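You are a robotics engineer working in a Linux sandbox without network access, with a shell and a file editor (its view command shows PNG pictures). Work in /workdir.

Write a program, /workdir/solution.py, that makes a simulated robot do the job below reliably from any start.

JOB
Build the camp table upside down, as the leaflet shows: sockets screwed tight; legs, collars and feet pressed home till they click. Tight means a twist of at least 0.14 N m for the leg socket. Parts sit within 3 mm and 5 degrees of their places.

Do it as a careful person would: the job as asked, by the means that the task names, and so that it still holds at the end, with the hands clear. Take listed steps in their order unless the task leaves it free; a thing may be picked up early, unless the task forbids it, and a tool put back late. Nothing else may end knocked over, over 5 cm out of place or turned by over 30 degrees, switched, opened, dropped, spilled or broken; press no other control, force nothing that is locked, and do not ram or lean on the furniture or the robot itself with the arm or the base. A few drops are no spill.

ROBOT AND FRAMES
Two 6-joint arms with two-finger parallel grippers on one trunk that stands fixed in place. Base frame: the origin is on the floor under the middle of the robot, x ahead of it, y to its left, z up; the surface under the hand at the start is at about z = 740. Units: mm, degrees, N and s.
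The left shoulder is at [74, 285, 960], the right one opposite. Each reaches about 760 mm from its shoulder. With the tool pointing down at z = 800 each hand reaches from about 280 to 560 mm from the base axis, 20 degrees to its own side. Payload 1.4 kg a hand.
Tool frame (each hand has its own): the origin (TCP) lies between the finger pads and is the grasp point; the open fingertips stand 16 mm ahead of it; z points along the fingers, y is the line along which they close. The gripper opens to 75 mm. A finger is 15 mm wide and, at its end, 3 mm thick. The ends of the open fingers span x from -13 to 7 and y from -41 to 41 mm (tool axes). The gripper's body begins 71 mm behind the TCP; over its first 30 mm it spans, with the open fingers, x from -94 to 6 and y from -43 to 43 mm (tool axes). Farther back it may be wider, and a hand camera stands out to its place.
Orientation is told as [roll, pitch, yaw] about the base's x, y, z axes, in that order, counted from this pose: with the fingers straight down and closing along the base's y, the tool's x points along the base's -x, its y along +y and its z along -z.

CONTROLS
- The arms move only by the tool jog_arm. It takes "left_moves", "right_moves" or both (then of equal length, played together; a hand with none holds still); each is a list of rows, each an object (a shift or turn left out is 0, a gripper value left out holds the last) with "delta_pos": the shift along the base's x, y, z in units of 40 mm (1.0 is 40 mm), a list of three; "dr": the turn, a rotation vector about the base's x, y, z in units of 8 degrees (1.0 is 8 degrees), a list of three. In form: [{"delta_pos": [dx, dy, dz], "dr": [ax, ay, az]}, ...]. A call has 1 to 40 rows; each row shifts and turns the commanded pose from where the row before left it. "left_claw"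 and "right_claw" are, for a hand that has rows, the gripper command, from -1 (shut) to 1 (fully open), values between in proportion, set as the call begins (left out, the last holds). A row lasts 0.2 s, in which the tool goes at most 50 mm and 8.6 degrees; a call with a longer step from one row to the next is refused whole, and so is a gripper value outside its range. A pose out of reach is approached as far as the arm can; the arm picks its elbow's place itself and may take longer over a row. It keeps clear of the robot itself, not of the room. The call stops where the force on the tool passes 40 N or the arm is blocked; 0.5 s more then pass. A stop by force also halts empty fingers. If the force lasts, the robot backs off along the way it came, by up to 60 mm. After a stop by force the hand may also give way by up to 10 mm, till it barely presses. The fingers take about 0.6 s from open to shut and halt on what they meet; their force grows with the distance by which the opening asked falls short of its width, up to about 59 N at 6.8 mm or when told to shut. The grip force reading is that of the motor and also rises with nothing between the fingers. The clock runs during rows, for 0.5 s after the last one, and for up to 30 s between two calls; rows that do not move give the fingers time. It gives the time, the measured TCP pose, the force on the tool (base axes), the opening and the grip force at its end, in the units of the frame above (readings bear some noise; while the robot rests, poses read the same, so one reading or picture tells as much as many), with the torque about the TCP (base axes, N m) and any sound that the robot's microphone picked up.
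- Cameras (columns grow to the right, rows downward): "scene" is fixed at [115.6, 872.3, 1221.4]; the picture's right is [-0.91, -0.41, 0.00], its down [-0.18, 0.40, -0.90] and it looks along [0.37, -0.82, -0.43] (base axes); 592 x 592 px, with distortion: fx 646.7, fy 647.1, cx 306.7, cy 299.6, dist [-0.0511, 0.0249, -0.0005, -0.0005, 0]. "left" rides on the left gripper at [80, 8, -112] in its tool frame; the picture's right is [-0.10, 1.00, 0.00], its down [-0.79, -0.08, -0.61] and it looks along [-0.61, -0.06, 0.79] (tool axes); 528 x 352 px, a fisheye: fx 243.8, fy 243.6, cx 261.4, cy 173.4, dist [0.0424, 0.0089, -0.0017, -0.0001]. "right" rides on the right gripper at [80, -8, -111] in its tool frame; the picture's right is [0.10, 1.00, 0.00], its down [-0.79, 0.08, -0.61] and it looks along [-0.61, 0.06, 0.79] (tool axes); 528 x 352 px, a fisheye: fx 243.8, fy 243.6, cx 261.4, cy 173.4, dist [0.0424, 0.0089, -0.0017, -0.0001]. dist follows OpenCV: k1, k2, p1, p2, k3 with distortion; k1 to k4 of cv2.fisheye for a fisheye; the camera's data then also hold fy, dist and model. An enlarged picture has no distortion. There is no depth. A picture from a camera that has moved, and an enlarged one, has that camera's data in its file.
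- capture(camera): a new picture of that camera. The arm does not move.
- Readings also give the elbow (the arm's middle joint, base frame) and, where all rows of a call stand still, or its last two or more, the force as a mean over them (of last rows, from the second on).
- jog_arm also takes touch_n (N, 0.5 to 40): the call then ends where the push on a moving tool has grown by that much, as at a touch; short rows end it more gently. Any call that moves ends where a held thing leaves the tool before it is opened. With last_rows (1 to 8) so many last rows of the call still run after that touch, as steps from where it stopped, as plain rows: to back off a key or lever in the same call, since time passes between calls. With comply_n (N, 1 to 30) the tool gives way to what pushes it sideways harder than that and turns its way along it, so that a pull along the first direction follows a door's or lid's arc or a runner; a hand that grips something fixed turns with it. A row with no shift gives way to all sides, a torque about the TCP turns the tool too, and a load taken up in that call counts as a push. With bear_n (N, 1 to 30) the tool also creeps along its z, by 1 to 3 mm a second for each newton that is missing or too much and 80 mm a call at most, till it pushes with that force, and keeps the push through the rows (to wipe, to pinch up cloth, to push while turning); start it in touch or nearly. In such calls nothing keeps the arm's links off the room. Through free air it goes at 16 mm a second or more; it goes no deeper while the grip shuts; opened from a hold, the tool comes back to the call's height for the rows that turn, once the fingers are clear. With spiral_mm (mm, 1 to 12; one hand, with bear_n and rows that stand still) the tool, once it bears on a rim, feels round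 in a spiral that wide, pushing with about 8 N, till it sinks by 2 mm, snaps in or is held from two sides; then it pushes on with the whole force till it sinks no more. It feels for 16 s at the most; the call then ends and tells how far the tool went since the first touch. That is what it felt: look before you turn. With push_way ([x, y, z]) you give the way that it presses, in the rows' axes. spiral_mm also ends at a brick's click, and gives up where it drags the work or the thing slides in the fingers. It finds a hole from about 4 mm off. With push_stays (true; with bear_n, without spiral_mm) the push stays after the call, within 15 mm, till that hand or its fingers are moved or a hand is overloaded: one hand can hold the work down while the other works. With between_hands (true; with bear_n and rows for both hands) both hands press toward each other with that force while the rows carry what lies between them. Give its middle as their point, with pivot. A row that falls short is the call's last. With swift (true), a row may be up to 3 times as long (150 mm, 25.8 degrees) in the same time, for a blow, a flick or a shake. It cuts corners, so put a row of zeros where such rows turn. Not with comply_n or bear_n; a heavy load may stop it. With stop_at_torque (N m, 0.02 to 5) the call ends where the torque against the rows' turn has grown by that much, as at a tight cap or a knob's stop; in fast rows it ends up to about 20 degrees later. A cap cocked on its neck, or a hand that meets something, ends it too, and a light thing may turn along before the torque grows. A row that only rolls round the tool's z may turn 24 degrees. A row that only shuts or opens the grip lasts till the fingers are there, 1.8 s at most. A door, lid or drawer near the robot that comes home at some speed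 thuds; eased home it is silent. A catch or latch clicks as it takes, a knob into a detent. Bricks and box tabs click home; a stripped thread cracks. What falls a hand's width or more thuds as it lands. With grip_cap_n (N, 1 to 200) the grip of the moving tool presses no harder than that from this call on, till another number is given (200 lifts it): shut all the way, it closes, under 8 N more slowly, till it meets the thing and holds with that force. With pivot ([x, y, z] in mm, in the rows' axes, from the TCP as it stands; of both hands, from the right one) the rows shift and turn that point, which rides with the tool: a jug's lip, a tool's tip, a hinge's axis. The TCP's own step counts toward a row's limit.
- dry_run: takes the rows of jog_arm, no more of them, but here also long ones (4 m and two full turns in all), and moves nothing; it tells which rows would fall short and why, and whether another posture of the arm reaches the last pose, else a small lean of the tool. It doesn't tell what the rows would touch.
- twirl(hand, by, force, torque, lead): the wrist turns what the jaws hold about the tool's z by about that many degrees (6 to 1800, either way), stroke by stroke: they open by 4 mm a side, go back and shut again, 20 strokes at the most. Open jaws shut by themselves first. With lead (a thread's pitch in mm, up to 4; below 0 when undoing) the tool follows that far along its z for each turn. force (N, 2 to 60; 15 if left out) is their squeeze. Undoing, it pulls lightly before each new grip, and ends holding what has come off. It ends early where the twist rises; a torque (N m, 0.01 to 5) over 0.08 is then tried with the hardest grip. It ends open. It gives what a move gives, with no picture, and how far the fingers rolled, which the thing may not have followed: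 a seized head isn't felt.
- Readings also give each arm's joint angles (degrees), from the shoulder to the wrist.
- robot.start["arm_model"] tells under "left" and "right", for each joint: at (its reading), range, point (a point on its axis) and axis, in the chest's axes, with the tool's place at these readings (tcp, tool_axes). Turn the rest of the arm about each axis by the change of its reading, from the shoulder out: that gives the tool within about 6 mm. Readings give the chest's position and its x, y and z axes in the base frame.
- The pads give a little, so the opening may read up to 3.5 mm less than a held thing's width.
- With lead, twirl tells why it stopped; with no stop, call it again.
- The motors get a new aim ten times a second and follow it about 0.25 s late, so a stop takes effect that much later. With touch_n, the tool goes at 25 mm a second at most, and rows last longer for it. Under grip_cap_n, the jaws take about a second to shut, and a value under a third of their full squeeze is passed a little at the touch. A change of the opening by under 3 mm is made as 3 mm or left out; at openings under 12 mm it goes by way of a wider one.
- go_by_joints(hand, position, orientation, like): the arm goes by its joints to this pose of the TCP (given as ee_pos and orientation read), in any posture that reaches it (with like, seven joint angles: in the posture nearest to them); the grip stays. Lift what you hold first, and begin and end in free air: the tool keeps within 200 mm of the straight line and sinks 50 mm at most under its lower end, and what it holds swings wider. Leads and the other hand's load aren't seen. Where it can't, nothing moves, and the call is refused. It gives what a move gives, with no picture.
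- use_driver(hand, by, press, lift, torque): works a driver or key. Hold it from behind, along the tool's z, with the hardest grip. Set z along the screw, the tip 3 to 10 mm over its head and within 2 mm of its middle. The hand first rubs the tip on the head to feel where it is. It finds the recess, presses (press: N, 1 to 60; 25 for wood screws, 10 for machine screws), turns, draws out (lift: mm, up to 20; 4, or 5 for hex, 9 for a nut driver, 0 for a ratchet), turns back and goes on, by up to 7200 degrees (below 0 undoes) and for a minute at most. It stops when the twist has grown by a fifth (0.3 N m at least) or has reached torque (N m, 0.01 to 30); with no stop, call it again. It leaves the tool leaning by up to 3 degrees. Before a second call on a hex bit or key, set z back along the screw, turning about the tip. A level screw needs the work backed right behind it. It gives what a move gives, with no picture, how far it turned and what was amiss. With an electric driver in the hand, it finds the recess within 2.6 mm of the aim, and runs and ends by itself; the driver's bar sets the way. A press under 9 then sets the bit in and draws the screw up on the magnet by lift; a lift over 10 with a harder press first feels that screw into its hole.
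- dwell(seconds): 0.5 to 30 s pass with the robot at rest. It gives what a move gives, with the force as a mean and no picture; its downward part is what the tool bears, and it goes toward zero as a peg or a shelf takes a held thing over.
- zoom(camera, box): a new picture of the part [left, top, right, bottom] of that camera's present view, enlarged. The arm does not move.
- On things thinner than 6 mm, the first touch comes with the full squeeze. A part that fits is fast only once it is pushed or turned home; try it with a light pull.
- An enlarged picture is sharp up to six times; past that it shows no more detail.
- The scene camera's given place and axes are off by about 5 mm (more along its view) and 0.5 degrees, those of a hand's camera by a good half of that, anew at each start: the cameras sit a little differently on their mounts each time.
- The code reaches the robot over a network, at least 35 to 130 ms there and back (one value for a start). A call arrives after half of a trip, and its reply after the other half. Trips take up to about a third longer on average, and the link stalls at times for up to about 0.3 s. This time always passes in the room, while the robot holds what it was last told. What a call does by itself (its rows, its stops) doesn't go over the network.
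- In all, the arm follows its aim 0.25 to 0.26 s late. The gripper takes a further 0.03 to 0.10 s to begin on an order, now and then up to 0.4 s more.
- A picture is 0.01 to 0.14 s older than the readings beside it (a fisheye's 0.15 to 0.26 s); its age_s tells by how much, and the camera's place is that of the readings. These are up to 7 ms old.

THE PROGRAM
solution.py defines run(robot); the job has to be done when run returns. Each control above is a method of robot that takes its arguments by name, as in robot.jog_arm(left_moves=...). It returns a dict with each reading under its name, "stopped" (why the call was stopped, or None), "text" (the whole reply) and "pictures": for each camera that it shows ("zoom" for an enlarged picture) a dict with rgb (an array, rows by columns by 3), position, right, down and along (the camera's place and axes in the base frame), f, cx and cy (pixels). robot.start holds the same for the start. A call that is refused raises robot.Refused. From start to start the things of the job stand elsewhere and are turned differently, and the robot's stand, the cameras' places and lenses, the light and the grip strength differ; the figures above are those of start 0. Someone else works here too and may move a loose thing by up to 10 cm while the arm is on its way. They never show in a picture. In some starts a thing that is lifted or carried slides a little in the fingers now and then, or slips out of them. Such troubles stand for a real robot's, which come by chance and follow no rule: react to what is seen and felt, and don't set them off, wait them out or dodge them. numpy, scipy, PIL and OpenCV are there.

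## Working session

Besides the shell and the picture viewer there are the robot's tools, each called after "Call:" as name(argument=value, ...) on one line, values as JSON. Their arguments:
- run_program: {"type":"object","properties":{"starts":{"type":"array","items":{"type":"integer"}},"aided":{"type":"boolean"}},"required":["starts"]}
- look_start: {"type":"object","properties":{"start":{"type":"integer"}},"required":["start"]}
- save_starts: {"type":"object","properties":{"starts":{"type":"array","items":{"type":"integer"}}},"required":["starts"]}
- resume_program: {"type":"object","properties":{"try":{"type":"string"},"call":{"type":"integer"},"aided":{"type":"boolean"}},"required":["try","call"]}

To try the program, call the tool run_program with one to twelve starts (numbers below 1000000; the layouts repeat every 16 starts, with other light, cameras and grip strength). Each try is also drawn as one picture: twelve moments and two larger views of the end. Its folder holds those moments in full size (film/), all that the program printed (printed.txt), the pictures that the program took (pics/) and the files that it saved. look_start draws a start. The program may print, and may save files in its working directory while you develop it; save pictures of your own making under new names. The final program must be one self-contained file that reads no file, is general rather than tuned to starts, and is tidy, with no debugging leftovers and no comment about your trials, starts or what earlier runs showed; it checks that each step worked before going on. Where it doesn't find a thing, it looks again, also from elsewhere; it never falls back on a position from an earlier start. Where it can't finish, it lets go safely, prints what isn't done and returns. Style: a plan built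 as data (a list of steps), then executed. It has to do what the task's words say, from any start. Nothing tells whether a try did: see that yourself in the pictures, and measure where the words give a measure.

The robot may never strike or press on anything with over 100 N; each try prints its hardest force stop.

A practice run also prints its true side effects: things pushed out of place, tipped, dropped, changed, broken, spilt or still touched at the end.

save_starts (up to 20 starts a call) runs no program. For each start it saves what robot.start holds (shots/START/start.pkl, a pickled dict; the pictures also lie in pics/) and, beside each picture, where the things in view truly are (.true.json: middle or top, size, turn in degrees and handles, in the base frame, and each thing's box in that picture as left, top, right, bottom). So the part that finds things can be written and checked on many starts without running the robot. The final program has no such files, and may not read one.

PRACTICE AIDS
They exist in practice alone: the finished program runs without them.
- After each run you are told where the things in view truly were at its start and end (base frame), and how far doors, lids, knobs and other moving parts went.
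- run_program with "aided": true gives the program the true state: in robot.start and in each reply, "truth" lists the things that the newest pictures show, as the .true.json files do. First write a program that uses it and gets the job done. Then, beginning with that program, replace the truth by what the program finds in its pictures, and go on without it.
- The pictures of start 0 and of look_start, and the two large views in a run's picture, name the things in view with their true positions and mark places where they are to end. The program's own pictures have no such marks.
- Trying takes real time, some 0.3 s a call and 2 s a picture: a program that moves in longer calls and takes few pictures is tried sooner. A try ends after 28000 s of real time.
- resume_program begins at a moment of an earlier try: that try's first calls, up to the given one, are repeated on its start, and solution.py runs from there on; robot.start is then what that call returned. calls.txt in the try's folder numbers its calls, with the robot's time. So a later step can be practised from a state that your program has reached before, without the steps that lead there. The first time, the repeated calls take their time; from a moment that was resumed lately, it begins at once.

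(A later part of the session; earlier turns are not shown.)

```bash
cd /workdir && cat src/f_world.py src/h_find.py
```

```text
# ---------------------------------------------------------------- what stands where

TRUNK = (np.eye(4), (-100, -440, 800), (170, 440, 880))
ARM_BASES = [(MOUNT[hand] - 80 * UP, MOUNT[hand] + 70 * UP, 55) for hand in HANDS]
PARKED = {hand: np.array([0.0, -15.0, 65.0, 80.0, 90.0, 0.0]) for hand in HANDS}
WATCHING = {hand: backward(hand, pointing(40 * SIDE[hand], 10, MOUNT[hand] + (230, 50, 90))) for hand in HANDS}


@dataclass(eq=False)
class Part:
    """A thing with its pose relative to the board, the top or a hand; the slot is the corner it is on.

    While it is held, its refuge is the base, pose and slot that it may fall back to.
    """
    kind: str
    base: str = "board"
    local: np.ndarray = None
    slot: int = None
    turned: float = 0.0
    done: bool = False
    refuge: tuple = None


def balls(points, radius):
    points = np.reshape(points, (-1, 3))
    return np.c_[points, np.full(len(points), radius)]


def spaced(start, end, step):
    return np.linspace(start, end, 2 + int(np.max(np.abs(np.subtract(end, start))) / step))


@functools.cache
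def hand_balls(width):
    """Balls (x, y, z, radius) that cover the fingers, the gripper and its camera, in the tool frame."""
    sections, cover = np.array(FINGER)[::-1], []
    for z in (16, 12, 8, 3, -3, -11, -19, -27, -35, -44, -53, -58, -63):
        least, front, back = (np.interp(z, sections[:, 0], sections[:, k]) for k in (1, 2, 3))
        step, radius, least = (5, 0, least) if z > -12 else (11, 2, np.interp(z, (-63, -27, -12), (-94, -54, -26)))
        face = np.vstack([spaced((7, 0, z), (least, 0, z), step), spaced((7, front, z), (least, back, z), step)])
        cover += [balls((face + [0, width / 2, 0]) * [1, side, 1], radius) for side in (1, -1)]
    half = max(43, width / 2 + 26) - 7
    for z in (-71, -93):
        cover.append(balls([(x, y, z) for x in spaced(-87, 0, 16) for y in spaced(-half, half, 16)], 11))
    cover.append(balls(spaced((-TOOL_OFFSET, 0, -120), (-TOOL_OFFSET, 0, -190), 25), 36))
    cover.append(balls(spaced((-10, 0, -128), (75, 0, -122), 12), 13))
    cover.append(balls(carry(EYE, [(x, y, z) for x in (-15, 0, 15) for y in (-15, 0, 15) for z in (-5, -18)]), 7))
    return np.vstack(cover)


@functools.cache
def part_balls(kind):
    cover = []
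    for start, end, radius in SHAPES[kind].cylinders:
        axis = spaced(start, end, 7)
        thin = radius < 9
        cover.append(balls(axis if thin else axis[:, None] + np.c_[radius * RING[::4], np.zeros(12)], radius * thin))
    return np.vstack(cover)


def carry_balls(frames, cover):
    centres = cover[:, :3] @ np.swapaxes(frames[..., :3, :3], -1, -2) + frames[..., None, :3, 3]
    return np.concatenate([centres, np.broadcast_to(cover[:, 3:], centres.shape[:-1] + (1,))], -1)


def link_balls(hand, joints):
    """Balls that cover the elbow, the forearm and the wrist."""
    _, points, axes = chain(hand, joints)
    elbow, wrist, cross = (points[..., k, :] for k in (2, 3, 4))
    centres = [elbow + share * (wrist - elbow) for share in np.linspace(0, 1, 6)]
    centres += [cross, cross - 62 * SIDE[hand] * axes[..., 4, :]]
    return np.concatenate([np.stack(centres, -2), np.full(elbow.shape[:-1] + (len(centres), 1), 48.0)], -1)


def bulk_balls(hand, joints, tools):
    """Balls that cover an arm and its gripper, without the fingers."""
    cover = hand_balls(0)
    return np.concatenate([carry_balls(tools, cover[cover[:, 3] > 2]), link_balls(hand, joints)], -2)


def signed_distance(beyond):
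    return norm(np.maximum(beyond, 0)) + np.minimum(beyond.max(-1), 0)


class Obstacles:
    """Boxes (frame, low corner, high corner) and cylinders (start, end, radius)."""

    FAR = 25.0

    def __init__(self, boxes, cylinders):
        self.boxes = [(inverse(frame @ shift(*np.add(low, high) / 2)), np.subtract(high, low) / 2)
                      for frame, low, high in boxes]
        starts, ends, self.radii = (np.array(column, float) for column in zip(*cylinders))
        self.centres, self.axes, self.halves = (starts + ends) / 2, unit(ends - starts), norm(ends - starts) / 2

    def gap(self, covers):
        """The least distance from each set of balls to any obstacle, up to FAR."""
        gaps = np.full(len(covers), self.FAR)
        for first in range(0, len(covers), 64):
            some = covers[first:first + 64].astype(np.float32)
            points, radii = some[..., :3].reshape(-1, 3), some[..., 3].ravel()
            least = np.full(len(points), self.FAR, np.float32)
            for back, half in self.boxes:
                beyond = np.abs(points @ back[:3, :3].T.astype(np.float32) + back[:3, 3].astype(np.float32)) - half
                near = np.flatnonzero(np.maximum(np.maximum(beyond[:, 0], beyond[:, 1]), beyond[:, 2]) < radii + self.FAR)
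                least[near] = np.minimum(least[near], signed_distance(beyond[near]) - radii[near])
            reach = np.hypot(self.halves, self.radii) + self.FAR
            rows, k = np.nonzero(cdist(points, self.centres) < reach + radii[:, None])
            offset = points[rows] - self.centres[k]
            along = np.sum(offset * self.axes[k], -1)
            aside = norm(offset - along[:, None] * self.axes[k])
            distance = signed_distance(np.c_[aside - self.radii[k], np.abs(along) - self.halves[k]]) - radii[rows]
            np.minimum.at(least, rows, distance.astype(np.float32))
            gaps[first:first + 64] = least.reshape(len(some), -1).min(1)
        return gaps


@functools.cache
def body_of(kind):
    return Obstacles([], SHAPES[kind].cylinders)


class World:
    """The known things. Whim is how much chance the planner adds to its costs, to try another way after a setback."""

    def __init__(self, belief, arms):
        self.belief, self.arms, self.whim = belief, arms, 0.0
        self.parts = [Part(kind, "board", shift(*cup)) for cup in CUPS for kind in ("cup", "leg")]
        self.parts += [Part("stud", "top", shift(*corner, TOP_THICK), slot) for slot, corner in enumerate(CORNERS)]
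        self.parts += [Part(kind, "board", shift(0, y, 7)) for kind, y in CRADLES]

    def base(self, name):
        return self.arms[name].tool if name in HANDS else getattr(self.belief, name)

    def frame(self, part):
        return self.base(part.base) @ part.local

    def mouth(self, part):
        return carry(self.frame(part), SHAPES[part.kind].mouth)

    def middle(self, part):
        return carry(self.frame(part), SHAPES[part.kind].middle)

    def ground(self, frame, radius=0.0):
        return "top" if self.level(frame[:3, 3], radius) > self.belief.board[2, 3] else "board"

    def put(self, part, frame, hand=None):
        part.base = hand or self.ground(frame)
        part.local = inverse(self.base(part.base)) @ frame

    def without(self, parts):
        world = copy.copy(self)
        world.parts = [part for part in self.parts if part not in parts]
        return world

    def fitted(self, kind, slot):
        return next((part for part in self.parts if (part.kind, part.slot) == (kind, slot)), None)

    def stack(self, part):
        """A part and whatever shares its upright axis."""
        return [other for other in self.parts if norm((self.frame(other) - self.frame(part))[:2, 3]) < 6]

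    def level(self, points, radius=0.0):
        """The height of the highest surface within a radius of each point."""
        board, top = self.belief.board, self.belief.top
        on_top, on_board = ((np.abs(carry(inverse(frame), points)[..., :2]) < half + radius).all(-1)
                            for frame, half in ((top, TOP_HALF), (board, BOARD_HALF)))
        return board[2, 3] + np.where(on_top, TOP_THICK, np.where(on_board, 0, -BOARD_THICK))

    def rest(self, kind, frame, radius=0.0):
        """This pose, raised or lowered until the part touches what is under it."""
        corners = carry(frame, SHAPES[kind].vertices)
        corners = np.vstack([corners, (corners[len(RING):] + corners[:-len(RING)]) / 2])
        return moved(frame, UP * (self.level(corners, radius) - corners[:, 2]).max())

    def room(self, cover):
        """How far some balls are from the nearest known thing."""
        return self.obstacles(surfaces=False).gap(cover[None])[0]

    def loose(self, kind):
        return [part for part in self.parts if part.kind == kind and part.slot is None]

    def held(self, hand):
        return next((part for part in self.parts if part.base == hand), None)

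    def mask(self, view, skip=(), within=np.inf):
        """Hides the arms and the known things, as far as they are within a distance of the camera."""
        bodies = [carry(self.belief.board @ LEAFLET[0], block(*LEAFLET[1:]))]
        bodies += [carry(self.frame(part), vertices[::1 + len(vertices) // 16]) for part in self.parts
                   if part not in skip for _, vertices in SHAPES[part.kind].pieces]
        for arm in self.arms.values():
            bodies += [ball[:3] + block((-35,) * 3, (35,) * 3) for ball in link_balls(arm.hand, arm.joints)[:6]]
            if view.distance(self.belief.camera(arm.hand, arm.joints)[:3, 3]) > 30:
                bodies += [carry(arm.tool, vertices) for vertices in hand_pieces(arm.width) + [CAMERA_BODY]]
        for vertices in bodies:
            if view.distance(vertices.mean(0)) < within:
                view.hide(vertices, 2.5)

    def obstacles(self, hand=None, skip=(), surfaces=True, postures=None):
        """What is in a hand's way now, or once the other arm has taken up one of these postures."""
        board, top = self.belief.board, self.belief.top
        boxes = [TRUNK, (board @ LEAFLET[0], *LEAFLET[1:]), (board, (-900, -900, -500), (900, TABLE_LOW[1] + 10, 900))]
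        if surfaces:
            boxes += [(board, (TABLE_LOW[0], -900, -90), (900, 900, -BOARD_THICK)),
                      (board, (*-BOARD_HALF, -20), (*BOARD_HALF, 0)), (top, (*-TOP_HALF, -9), (*TOP_HALF, TOP_THICK))]
        cylinders = [(*carry(self.frame(part), [start, end]), radius) for part in self.parts
                     if part not in skip and part.base != hand for start, end, radius in SHAPES[part.kind].cylinders]
        cylinders += [(*carry(top, [(x, -100, TOP_THICK), (x, 100, TOP_THICK)]), 3.5) for x in (-43, 43)]
        cylinders += [(*carry(board, [(x, y, 0), (x, y, 14)]), 9) for kind, y in CRADLES
                      for x in (18 - SHAPES[kind].rod, SHAPES[kind].rod - 18)]
        for other in self.arms.values():
            if hand and other.hand != hand:
                joints = postures[other.hand] if postures else other.joints
                points, tool = chain(other.hand, joints)[1], self.belief.tool(other.hand, joints)
                cylinders += [(points[k], points[k + 1] + 40 * unit(points[k + 1] - points[k]), 65) for k in (1, 2, 3)]
                cylinders += [(*carry(tool, [(-44, 0, -200), (-30, 0, 20)]), 100),
                              (*carry(tool, [(0, 0, -120), (115, 0, -120)]), 40)]
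        return Obstacles(boxes, cylinders + ARM_BASES)

    def standoff(self, hand, tool):
        """A tool pose drawn back, within reach, till nothing is between the fingers or near their tips."""
        tools = np.array([tool @ shift(z=-back) for back in np.arange(0, 100, 12)])
        tools = tools[:max(1, np.cumprod(joint_room(self.belief.joints_for(hand, tools, 2)) > 1).sum())]
        fingers = hand_balls(0)[hand_balls(0)[:, 3] <= 2]
        clear = self.obstacles(hand, surfaces=False, postures=PARKED).gap(carry_balls(tools, fingers)) > 8
        least = min(3, len(tools) - 1)
        return tools[least + clear[least:].argmax()]

    def gaps(self, obstacles, hand, joints, width, load=None, spare=0.0):
        """Clearances of an arm in these postures; load is the kind and tool-frame pose of what it holds."""
        cover = hand_balls(round(width))
        cover = cover + np.outer(cover[:, 3] > 0, [0, 0, 0, spare])
        if load:
            cover = np.vstack([cover, carry_balls(load[1], part_balls(load[0]))])
        tools = self.belief.tool(hand, joints)
        return obstacles.gap(np.concatenate([carry_balls(tools, cover), link_balls(hand, joints)], -2))


# ---------------------------------------------------------------- finding loose parts

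FAIR_FIT = {"socket": 0.58, "leg": 0.5, "long brace": 0.55, "short brace": 0.55, "collar": 0.45, "foot": 0.68}
LOOKALIKES = {kind: list(kinds) for kinds in (("socket", "foot"), ("collar",), ("leg",), ("long brace", "short brace"))
              for kind in kinds}
SURVEY = [[(-40, -280), (-60, -440), (-165, -130)],
          [(120, -470), (195, -300), (-165, -330), (195, -390)],
          [(205, -290), (-165, 60), (-150, -530), (195, -345), (60, -540), (0, -200)],
          [(0, 0), (-165, 250), (0, 300), (140, 100), (0, 480), (220, 330), (-160, 480)]]


def disc(diameter):
    return cv2.getStructuringElement(cv2.MORPH_ELLIPSE, (diameter, diameter))


def streaks(cue, length):
    """What of a map belongs to straight lines of this many cells: edges, rods, shadows and wood grain."""
    wide, found = cv2.dilate(cue, disc(3)), []
    for way in RING[:len(RING) // 2] * (length // 2):
        ends = np.rint([length // 2 - way, length // 2 + way]).astype(int)
        found.append(cv2.morphologyEx(wide, cv2.MORPH_OPEN, cv2.line(np.zeros((length, length), np.uint8), *ends, 1)))
    return np.max(found, 0).clip(0)


def peaks(values, seen, size):
    """How far patches of a map, under so many cells across, rise above what is seen around them."""
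    sums, counts = (cv2.blur(np.float32(image), (61, 61)) for image in (values * seen, seen))
    return cv2.morphologyEx(np.float32(np.where(seen, values, sums / (counts + 1e-4))), cv2.MORPH_TOPHAT, disc(size))


def suspects(world, view):
    """Places where something unknown stands out from the table, clearest first, with the kinds it may be."""
    xs, ys = np.arange(TABLE_LOW[0] - 30, 330, 2.0), np.arange(TABLE_LOW[1] + 10, TABLE_HIGH[1], 2.0)
    ground = carry(world.belief.board, np.stack(np.broadcast_arrays(xs[:, None], ys[None], 4.0), -1))
    pixels, rays = view.project(ground), ground - view.frame[:3, 3]
    colour = view.sample(view.image, pixels)
    seen = (view.sample(view.hidden, pixels, 1) == 0) & (angle(rays, -UP) < 52) & (angle(rays, view.frame[:3, 2]) < 55)
    seen[xs < TABLE_LOW[0] + 6] = False
    dark = peaks(-np.log(colour.max(-1) + 10), seen, 27) / 0.3 * greyness(colour)
    on_wood = peaks(tint(colour, "blue"), seen, 19) * greyness(colour)
    cues = [(tint(colour, "blue") - 0.4, ["collar"]), (tint(colour, "orange") - 0.9, ["leg"]),
            (np.maximum(dark, on_wood), ["socket", "foot"]), (dark, ["long brace", "short brace"])]
    found = []
    for cue, kinds in cues:
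        cue = np.float32(cue * seen)
        if not SHAPES[kinds[0]].long:
            cue -= streaks(cue, 35)
        cue = cv2.GaussianBlur(cv2.morphologyEx(cue, cv2.MORPH_OPEN, disc(3)), (0, 0), 2.0)
        for i, j in np.argwhere((cue > 0.4) & (cue == cv2.dilate(cue, disc(19)))):
            near = (slice(max(i - 9, 0), i + 10), slice(max(j - 9, 0), j + 10))
            found.append((cue[i, j] + 9 * (kinds == ["collar"]), np.average(ground[near], (0, 1), cue[near].clip(0) ** 2), kinds))
    return [entry[1:] for entry in sorted(found, key=lambda entry: -entry[0])]


def leans(kind, frame):
    return min(abs(angle(frame[:3, 2], UP) - tilt) for tilt in SHAPES[kind].tilts) > 7


def refine(world, view, kind, frame):
    """Fits a part from a close guess; it rests on what is under it."""
    tilt = 6 if leans(kind, frame) else 0.7
    fit = fit_shape([view], SHAPES[kind].pieces, world.rest(kind, frame, -1.5), doubt([tilt, tilt, 4], [1.5, 1.5, 0.8]),
                    SHAPES[kind].middle)
    rested = world.rest(kind, fit.frame, -1.5)
    return replace(fit, frame=rested) if abs(rested[2, 3] - fit.frame[2, 3]) < 4 else fit


def grounded(world, view, kind, frame):
    """A pose, sunk along the line of sight till the part rests on something."""
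    sight = carry(frame, SHAPES[kind].middle) - view.frame[:3, 3]
    tries = (moved(frame, sight / sight[2] * rise) for rise in range(-18, 19))
    return next((low for low in tries if world.rest(kind, low, -1.5)[2, 3] < low[2, 3] + 0.5), frame)


def lying_at(world, kind, point, tilts):
    """Poses in which a part may lie if its most striking place is at a point."""
    shape = SHAPES[kind]
    striking = np.array([shape.rod, 0, min(shape.middle[2], 44)])
    frames = [resting(kind, tilt, heading, point) for tilt in tilts
              for heading in (range(0, 360, 3 if shape.long else 12) if tilt % 180 or shape.rod else [0])]
    return [(kind, world.rest(kind, moved(frame, frame[:3, :3] @ (shape.middle - striking)))) for frame in frames]


def identify(world, view, point, kinds):
    """The kind and fit that best explain what lies at a point, in any pose that it can rest in."""
    def fits(candidates, count):
        chosen = []
        for _, kind, frame in search(view, candidates, 28):
            axes = [known[:3, 2] for other, known in chosen if other == kind]
            if len(axes) < count and all(angle(frame[:3, 2], axis) > 25 for axis in axes):
                chosen.append((kind, frame))
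        return [(kind, refine(world, view, kind, grounded(world, view, kind, frame))) for kind, frame in chosen]

    def merit(entry):
        kind, fit = entry
        return fit.quality + 0.12 * (kind == "socket") + 0.05 * (fit.frame[2, 2] > 0.9) - 0.06 * leans(kind, fit.frame)

    found = fits([guess for kind in kinds for guess in lying_at(world, kind, point, SHAPES[kind].tilts)], 3)
    if world.level(point, 30) != world.level(point, -30) and not SHAPES[kinds[0]].long:
        found += fits([guess for kind in kinds for guess in lying_at(world, kind, point, (20, 40, 60, 78, 112, 128))], 2)
    return max(found, key=merit)


def shown(view, kind, frame):
    """The share of a part's outline that a picture shows."""
    hull = cv2.convexHull(np.float32(view.project(carry(frame, SHAPES[kind].vertices))))[:, 0]
    ahead = np.roll(hull, 1, 0)
    return np.average(1 - view.sample(view.hidden, np.linspace(hull, ahead, 7), 1).mean(0), weights=norm(ahead - hull))


@dataclass(eq=False)
class Sighting:
    """What a picture suggests: a kind, its fit, the share of it in view, and where it was seen from."""
    kind: str
    fit: Fit
    share: float
    eye: np.ndarray

    @property
    def middle(self):
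        return carry(self.fit.frame, SHAPES[self.kind].middle)

    @property
    def clear(self):
        """Whether it needs no second look; a foot on its side is easily mistaken."""
        enough = self.share > 0.6 if self.kind != "foot" else self.share > 0.85 and self.fit.frame[2, 2] > 0.9
        return enough and self.fit.quality > FAIR_FIT[self.kind] + 0.13

    def bears_out(self, other):
        fair = all(one.fit.quality > FAIR_FIT[one.kind] and one.share > 0.4 for one in (self, other))
        apart = angle(self.eye - self.middle, other.eye - self.middle) > 10
        return fair and apart and self.kind == other.kind and norm(self.middle - other.middle) < 7


def refit(world, view, part):
    """Fits a known part anew: a loose one may lie a little aside or have fallen over, a fitted one may sit too high or askew."""
    shape, before = SHAPES[part.kind], world.frame(part)
    if part.slot is not None:
        seat = world.belief.top @ home(part.kind, part.slot)
        rises = np.arange(1, 2 if part.kind == "leg" else TRAVEL[part.kind], 8)
        guesses = [seat @ shift(z=rise) @ spin(EY, pitch) for pitch in ((0, -5, 5) if shape.rod else (0,)) for rise in rises]
        return best_fit([view], shape.pieces, guesses, doubt([0.3, 2 if shape.rod else 0.3, 0.3], [0.8, 0.8, 3], seat[:3, :3]))
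    if shape.long:
        return fit_shape([view], shape.pieces, before, doubt([0.7, 0.7, 2], [2.5, 2.5, 0.7]), shape.middle)
    turns = (-12, -6, 0, 6, 12) if before[2, 2] < 0.99 else (0,)
    found = search(view, [(part.kind, swung(before, world.middle(part), turn)) for turn in turns], 10)[0][2]
    guesses = [before] + [found] * int(norm((found - before)[:3, 3]) < 18)
    fit = max((refine(world, view, part.kind, frame) for frame in guesses), key=lambda fit: fit.quality)
    if fit.quality < FAIR_FIT[part.kind] + 0.13:
        _, fallen = identify(world, view, world.middle(part), [part.kind])
        near = norm(carry(fallen.frame, shape.middle) - world.middle(part)) < 25
        if near and fallen.quality > max(fit.quality + 0.1, FAIR_FIT[part.kind]):
            return fallen
    return fit
```

```bash
cd /workdir && cat src/e_arm.py
```

```text
# ---------------------------------------------------------------- driving an arm and its camera

OPEN, BACK_OFF, MOST_LAG = 75.0, 36.0, 88.0
LIGHT_GRIP, FIRM_GRIP = 9.0, 30.0


def read_pose(reply, hand):
    turn = Rotation.from_euler("xyz", reply[hand + "_orientation"], degrees=True).as_matrix()
    return pose(turn @ np.diag([-1.0, 1.0, -1.0]), reply[hand + "_ee_pos"])


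def between(start, end, count):
    twist = twist_between(start, end)
    return [nudged(start, twist * k / count) for k in range(1, count + 1)]


class Link:
    """The robot, its newest readings, and how many clicks it has heard."""

    def __init__(self, robot):
        self.robot, self.reply, self.clicks = robot, robot.start, 0

    def call(self, control, **arguments):
        try:
            reply = getattr(self.robot, control)(**arguments)
        except self.robot.Refused as refusal:
            raise Setback(f"{control} was refused: {refusal}") from refusal
        self.reply = {**self.reply, **reply}
        self.clicks += bool(re.search("heard:.*(click|snap)", reply["text"]))
        return reply


class Arm:
    """One arm. Its aim is the pose it would read if nothing pushed on it; its tool pose is the true one."""

    def __init__(self, link, hand, belief):
        self.link, self.hand, self.belief = link, hand, belief
        self.lens = link.reply["pictures"][hand]
        self.aim, self.lead, self.grasp = self.reading, np.zeros(6), None

    @property
    def reply(self):
        return self.link.reply

    @property
    def reading(self):
        return read_pose(self.reply, self.hand)

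    @property
    def joints(self):
        return backward(self.hand, self.reading)

    @property
    def tool(self):
        return self.belief.tool(self.hand, self.joints)

    @property
    def width(self):
        return self.reply[self.hand + "_grip_width"]

    @property
    def holding(self):
        return 0.68 * self.grasp.width < self.width < self.grasp.width + 3

    def play(self, aims, rest=1, **options):
        """Moves the aim through these poses, a row each; every joint is led by what its friction swallows."""
        rows, most = [], np.array([8.5, 49]) * (3 if options.get("swift") else 1)
        for aim in aims:
            span = norm(twist_between(self.aim, aim).reshape(2, 3))
            for step in between(self.aim, aim, 1 + int(max(span / (most - (0.8, 11))))):
                here, there = backward(self.hand, self.aim), backward(self.hand, step)
                lead = np.clip(self.lead + 6 * (there - here), -JOINT_FRICTION, JOINT_FRICTION)
                twist = (twist_between(self.aim, step)
                         + twist_between(forward(self.hand, there), forward(self.hand, there + lead))
                         - twist_between(forward(self.hand, here), forward(self.hand, here + self.lead)))
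                count = 1 + int(max(norm(twist.reshape(2, 3)) / most))
                rows += [{"delta_pos": (twist[3:] / 40 / count).tolist(), "dr": (twist[:3] / 8 / count).tolist()}] * count
                self.aim, self.lead = step, lead
        rows += [{}] * rest
        for first in range(0, len(rows), 40):
            if self.link.call("jog_arm", **{self.hand + "_moves": rows[first:first + 40]}, **options)["stopped"]:
                self.aim, self.lead = self.reading, np.zeros(6)
                raise Stopped(f"the {self.hand} arm was stopped: {self.reply['stopped']}")

    def settle(self, goal, within):
        """Corrects for friction and sag till the readings show this pose, or backs off if it is held up."""
        wound = np.zeros(6)
        for turn in range(7):
            self.aim = self.reading
            error = twist_between(self.aim, goal)
            if (norm(error.reshape(2, 3)) < np.multiply((0.65, 1), within + 0.6 * max(0, turn - 2))).all():
                return
            stuck = norm(error[3:]) > 2.5 and wound[3:] @ unit(error[3:]) > max(8, 2 * norm(error[3:]))
            if stuck or error[5] < -1 and self.reply[self.hand + "_force"][2] > 6:
                self.play([nudged(self.aim, -wound)])
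                self.aim = self.reading
                if norm(error[3:]) > within + 4:
                    raise Setback(f"something is in the {self.hand} hand's way")
                return
            self.play([nudged(self.aim, error * (0.7 if turn else 1))])
            wound += error * (0.7 if turn else 1)

    def follow(self, waypoints, pace):
        """Runs through joint angles, at so many mm a row."""
        aims, here = [], self.joints
        for there in waypoints:
            samples = forward(self.hand, np.linspace(here, there, 21))
            steps = twist_between(samples[:-1], samples[1:])
            count = 1 + int(20 * max(norm(steps[:, :3]).max() / 7.4, norm(steps[:, 3:]).max() / pace))
            aims += list(forward(self.hand, np.linspace(here, there, count + 1)[1:]))
            here = there
        self.aim = self.reading
        self.play(aims)
        self.settle(aims[-1], 6.0)

    def reading_for(self, tool):
        joints = self.belief.joints_for(self.hand, tool)
        if np.min(joint_room(joints)) < -1:
            raise Setback(f"a pose is out of the {self.hand} arm's reach")
        return forward(self.hand, joints)

    def slide(self, tool, within=None, pace=10.0):
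        """Moves the tool straight to a true pose, and settles there if a tolerance is given."""
        goal = self.reading_for(tool)
        twist = twist_between(self.aim, goal)
        self.play(between(self.aim, goal, 1 + int(max(norm(twist[:3]) / 5, norm(twist[3:]) / pace))))
        if within:
            self.settle(goal, within)

    def seek(self, tool, mouths, depth, covariance):
        """Lets the held part feel its way, pressing lightly, into the openings that it touches at this pose.

        It feels farther where its place is less certain. A brace with one eye on is swung about that eye.
        """
        local, reach = carry(inverse(tool), mouths), np.linalg.cholesky(covariance + 0.6 * np.eye(2)) / 3.3
        bias, sunk = np.zeros(6), np.zeros(len(mouths))
        for k in range(13):
            aside = np.r_[max(0, k - 3) * reach @ RING[19 * k % len(RING)], 0]
            hinge, lever = mouths[sunk.argmax()], mouths[sunk.argmin()] - mouths[sunk.argmax()]
            goal = moved(tool, aside)
            if np.ptp(sunk) > 2.5:
                goal = swung(tool, hinge, np.degrees(2 * np.cross(lever, aside)[2] / (lever @ lever)))
            force = min(0.4 * k, 3.5 if sunk.min() > 2 else 1.6)
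            self.play([self.pushing(moved(nudged(goal, bias), -3.5 * UP), force)])
            error, sunk = twist_between(self.tool, goal), (mouths - carry(self.tool, local))[:, 2]
            if sunk.min() > depth:
                self.play([self.reading_for(moved(nudged(tool, bias), -(error[5] + 1) * UP))])
                return True
            bias[:5] += np.clip(0.6 * error[:5], -2, 2) * (sunk.max() < 1.5)
        return False

    def lower(self, tool, until, stride=8.0):
        """Goes gently down to a height above this pose, or till it is held up; returns the height reached."""
        aimed = self.aim[2, 3] - self.reading[2, 3] + self.tool[2, 3] - tool[2, 3]
        while True:
            height = self.tool[2, 3] - tool[2, 3]
            if height < until + 1 or height - aimed > 7 or aimed < until - 4:
                return height
            aimed -= np.clip(aimed - until + 1, 3, stride)
            self.slide(moved(tool, aimed * UP), pace=4)

    def ease(self):
        """Stops pushing."""
        self.play([self.reading])

    def pushing(self, tool, force, way=-UP):
        """The aim at which the tool, held up at this pose, pushes with a force, as far as it can."""
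        joints = backward(self.hand, self.reading_for(tool))
        wound = wind_up(self.hand, joints, force * way)
        return forward(self.hand, joints + wound * min(1, MOST_LAG / max(lag(self.hand, joints, force), 1)))

    def drag(self, by):
        """Slides what the fingers hold along the table, with as much force as that takes; returns how far it went."""
        start = self.tool
        for force in np.arange(0, 6, 0.75):
            if (self.tool - start)[:3, 3] @ unit(by) < norm(by) - 4:
                self.play(between(self.aim, self.pushing(moved(start, by), force, unit(by)), 3 if force else 12))
        self.ease()
        return (self.tool - start)[:3, 3] * (1, 1, 0)

    def strayed(self, seat):
        """Whether the tool has got too far below or beside a pose for what it holds to be still on its seat."""
        off = (self.tool - seat)[:3, 3]
        return off[2] < -15 or norm(off[:2]) > 11

    def press(self, seat, travel):
        """Pushes down harder and harder, then with a short run-up, till something clicks; returns whether it did."""
        def level(above):
            return moved(seat, UP * (self.tool[2, 3] - seat[2, 3] + above))

        def worth_pressing():
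            return self.link.clicks == clicks and self.holding and not self.strayed(seat)

        clicks, most = self.link.clicks, min(30, MOST_LAG / lag(self.hand, self.joints, 1))
        with contextlib.suppress(Stopped):
            for force in np.linspace(0, most, 2 + int(most / 3))[1:]:
                if worth_pressing():
                    self.play([self.pushing(level(0), force)])
        for run_up in (3, 5, 8, 11, 14):
            if worth_pressing() and run_up + 5 < travel:
                with contextlib.suppress(Stopped):
                    self.ease()
                    self.slide(level(run_up + 3))
                    self.play([self.pushing(moved(seat, -min(2 * run_up, 16) * UP), 0.8 * most)], swift=True)
        return self.link.clicks > clicks

    def grip(self, width, squeeze=200):
        self.play([], rest=3, grip_cap_n=squeeze, **{self.hand + "_claw": float(np.clip(2 * width / OPEN - 1, -1, 1))})

    def pinch(self, squeeze=200):
        self.grip(0, squeeze)
        if not self.holding:
            raise Setback(f"the {self.hand} fingers didn't close on the part as they should")

    def twist(self, tools):
        """Turns clockwise through these poses with fingers that may slip; returns the degrees turned."""
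        before = self.tool
        try:
            self.play(self.reading_for(tools))
        except Stopped:
            if "left the tool" not in self.reply["stopped"]:
                raise
        return (10 - twist_between(before, self.tool)[2]) % 360 - 10

    def view(self, picture):
        view = View(picture, self.belief.camera(self.hand, self.joints))
        for vertices in hand_pieces(self.width + 1):
            view.hide(carry(self.tool, vertices), 1.5)
        return view

    def capture(self):
        return self.view(self.link.call("capture", camera=self.hand)["pictures"][self.hand])

    def zoom(self, points, margin=8):
        """An enlarged picture that shows these points."""
        camera = self.belief.camera(self.hand, self.joints)
        pixels = lens_pixels(self.lens, carry(inverse(camera), points))
        least = max(45, 60 * self.lens["f"] / norm(np.mean(points, 0) - camera[:3, 3]))
        size = np.array(self.lens["rgb"].shape[1::-1])
        half = np.minimum(max(least, np.ptp(pixels, axis=0).max() / 2 + margin), size / 2)
        middle = np.clip((pixels.min(0) + pixels.max(0)) / 2, half, size - half)
        box = [int(value) for value in np.r_[middle - half, middle + half]]
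        return self.view(self.link.call("zoom", camera=self.hand, box=box)["pictures"]["zoom"])

    def find_fingers(self):
        """Fits the open fingers in their own camera's picture, starting from its nominal seat."""
        tips = [("dark", vertices) for vertices in finger_pieces(self.width, FINGER[:3])]
        view = self.zoom(carry(self.tool, [(7, side * self.width / 2, z) for side in (-1, 1) for z in (16, -20)]))
        view.frame, view.hidden[:] = self.belief.seats[self.hand], 0
        return fit_shape([view], tips, np.eye(4), doubt(0.1, 3))
```

```bash
cd /workdir && ls runs/033_start92/film runs/033_start92/pics | head -120 | tr '\n' ' '; sed -n 95,155p runs/033_start92/calls.txt | cut -c1-100 | grep -v jog_arm
```

```text
runs/033_start92/film: 00_0s.png 01_51s.png 02_116s.png 03_201s.png 04_332s.png 05_514s.png 06_792s.png 07_981s.png 08_1206s.png 09_1489s.png 10_1836s.png 11_2173s.png  runs/033_start92/pics: 000_left.json 000_left.png 000_right.json 000_right.png 000_scene.json 000_scene.png 001_scene.json 001_scene.png 002_left.json 002_left.png 003_right.json 003_right.png 007_left.json 007_left.png 008_zoom.json 008_zoom.png 011_left.json 011_left.png 012_zoom.json 012_zoom.png 014_left.json 014_left.png 015_zoom.json 015_zoom.png 018_left.json 018_left.png 019_zoom.json 019_zoom.png 023_right.json 023_right.png 024_zoom.json 024_zoom.png 027_right.json 027_right.png 028_zoom.json 028_zoom.png 030_right.json 030_right.png 031_zoom.json 031_zoom.png 034_right.json 034_right.png 035_zoom.json 035_zoom.png 037_right.json 037_right.png 038_zoom.json 038_zoom.png 039_zoom.json 039_zoom.png 040_zoom.json 040_zoom.png 041_zoom.json 041_zoom.png 043_zoom.json 043_zoom.png 044_zoom.json 044_zoom.png 045_zoom.json 045_zoom.png 047_zoom.json 047_zoom.png 048_zoom.json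 048_zoom.png 051_right.json 051_right.png 052_zoom.json 052_zoom.png 053_zoom.json 053_zoom.png 054_zoom.json 054_zoom.png 055_zoom.json 055_zoom.png 058_right.json 058_right.png 059_zoom.json 059_zoom.png 060_zoom.json 060_zoom.png 061_zoom.json 061_zoom.png 064_right.json 064_right.png 065_zoom.json 065_zoom.png 066_zoom.json 066_zoom.png 067_zoom.json 067_zoom.png 070_right.json 070_right.png 071_zoom.json 071_zoom.png 076_right.json 076_right.png 077_zoom.json 077_zoom.png 096_right.json 096_right.png 100_right.json 100_right.png 1014_right.json 1014_right.png 1015_zoom.json 97 150.5 s capture
99 152.6 s capture
101 154.8 s capture
103 158.2 s capture
106 162.7 s capture
108 165.6 s capture
111 169.9 s capture
113 175.1 s capture
116 183.6 s capture
119 192.4 s capture
122 201.5 s capture
125 210.8 s capture
127 215.1 s capture
129 218.0 s capture
131 223.9 s capture
133 229.3 s capture
136 238.7 s capture
140 249.6 s capture
143 256.0 s capture
147 266.3 s capture
149 269.4 s capture
152 278.9 s capture
155 290.5 s capture
```

```bash
cd /workdir/runs/033_start92 && ls pics | awk -F_ '$1+0>=96 && $1+0<=160 && /png/' | tr '\n' ' '; cat ../../tile.py | head -20
```

```text
096_right.png 100_right.png 101_zoom.png 102_right.png 103_zoom.png 105_right.png 106_zoom.png 109_right.png 110_zoom.png 115_right.png 118_right.png 120_right.png 122_right.png 126_right.png 128_right.png 131_right.png 134_right.png 137_left.png 141_right.png 145_left.png 148_right.png 151_right.png 153_right.png 155_right.png 158_right.png import sys
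from PIL import Image, ImageDraw
def tile(out, files, cols=2, scale=1.0, label=True):
    ims=[Image.open(f).convert('RGB') for f in files]
    ims=[i.resize((int(i.width*scale),int(i.height*scale)),Image.LANCZOS) if scale!=1 else i for i in ims]
    w=max(i.width for i in ims);h=max(i.height for i in ims)
    rows=(len(ims)+cols-1)//cols
    W=Image.new('RGB',(w*cols,h*rows))
    d=ImageDraw.Draw(W)
    for k,i in enumerate(ims):
        W.paste(i,((k%cols)*w,(k//cols)*h))
        if label: d.text(((k%cols)*w+3,(k//cols)*h+3),files[k].split('/')[-1],fill=(255,255,0))
    W.save(out)
if __name__=='__main__':
    tile(sys.argv[1],sys.argv[4:],int(sys.argv[2]),float(sys.argv[3]))
```

```bash
cd /workdir/runs/033_start92 && F=$(ls pics | awk -F_ '$1+0>=115 && $1+0<=185 && /png/ && !/zoom/' | sort -n | head -20 | sed 's|^|pics/|') && python ../../tile.py /tmp/t.png 4 0.7 $F
```

```text
(no output)
```

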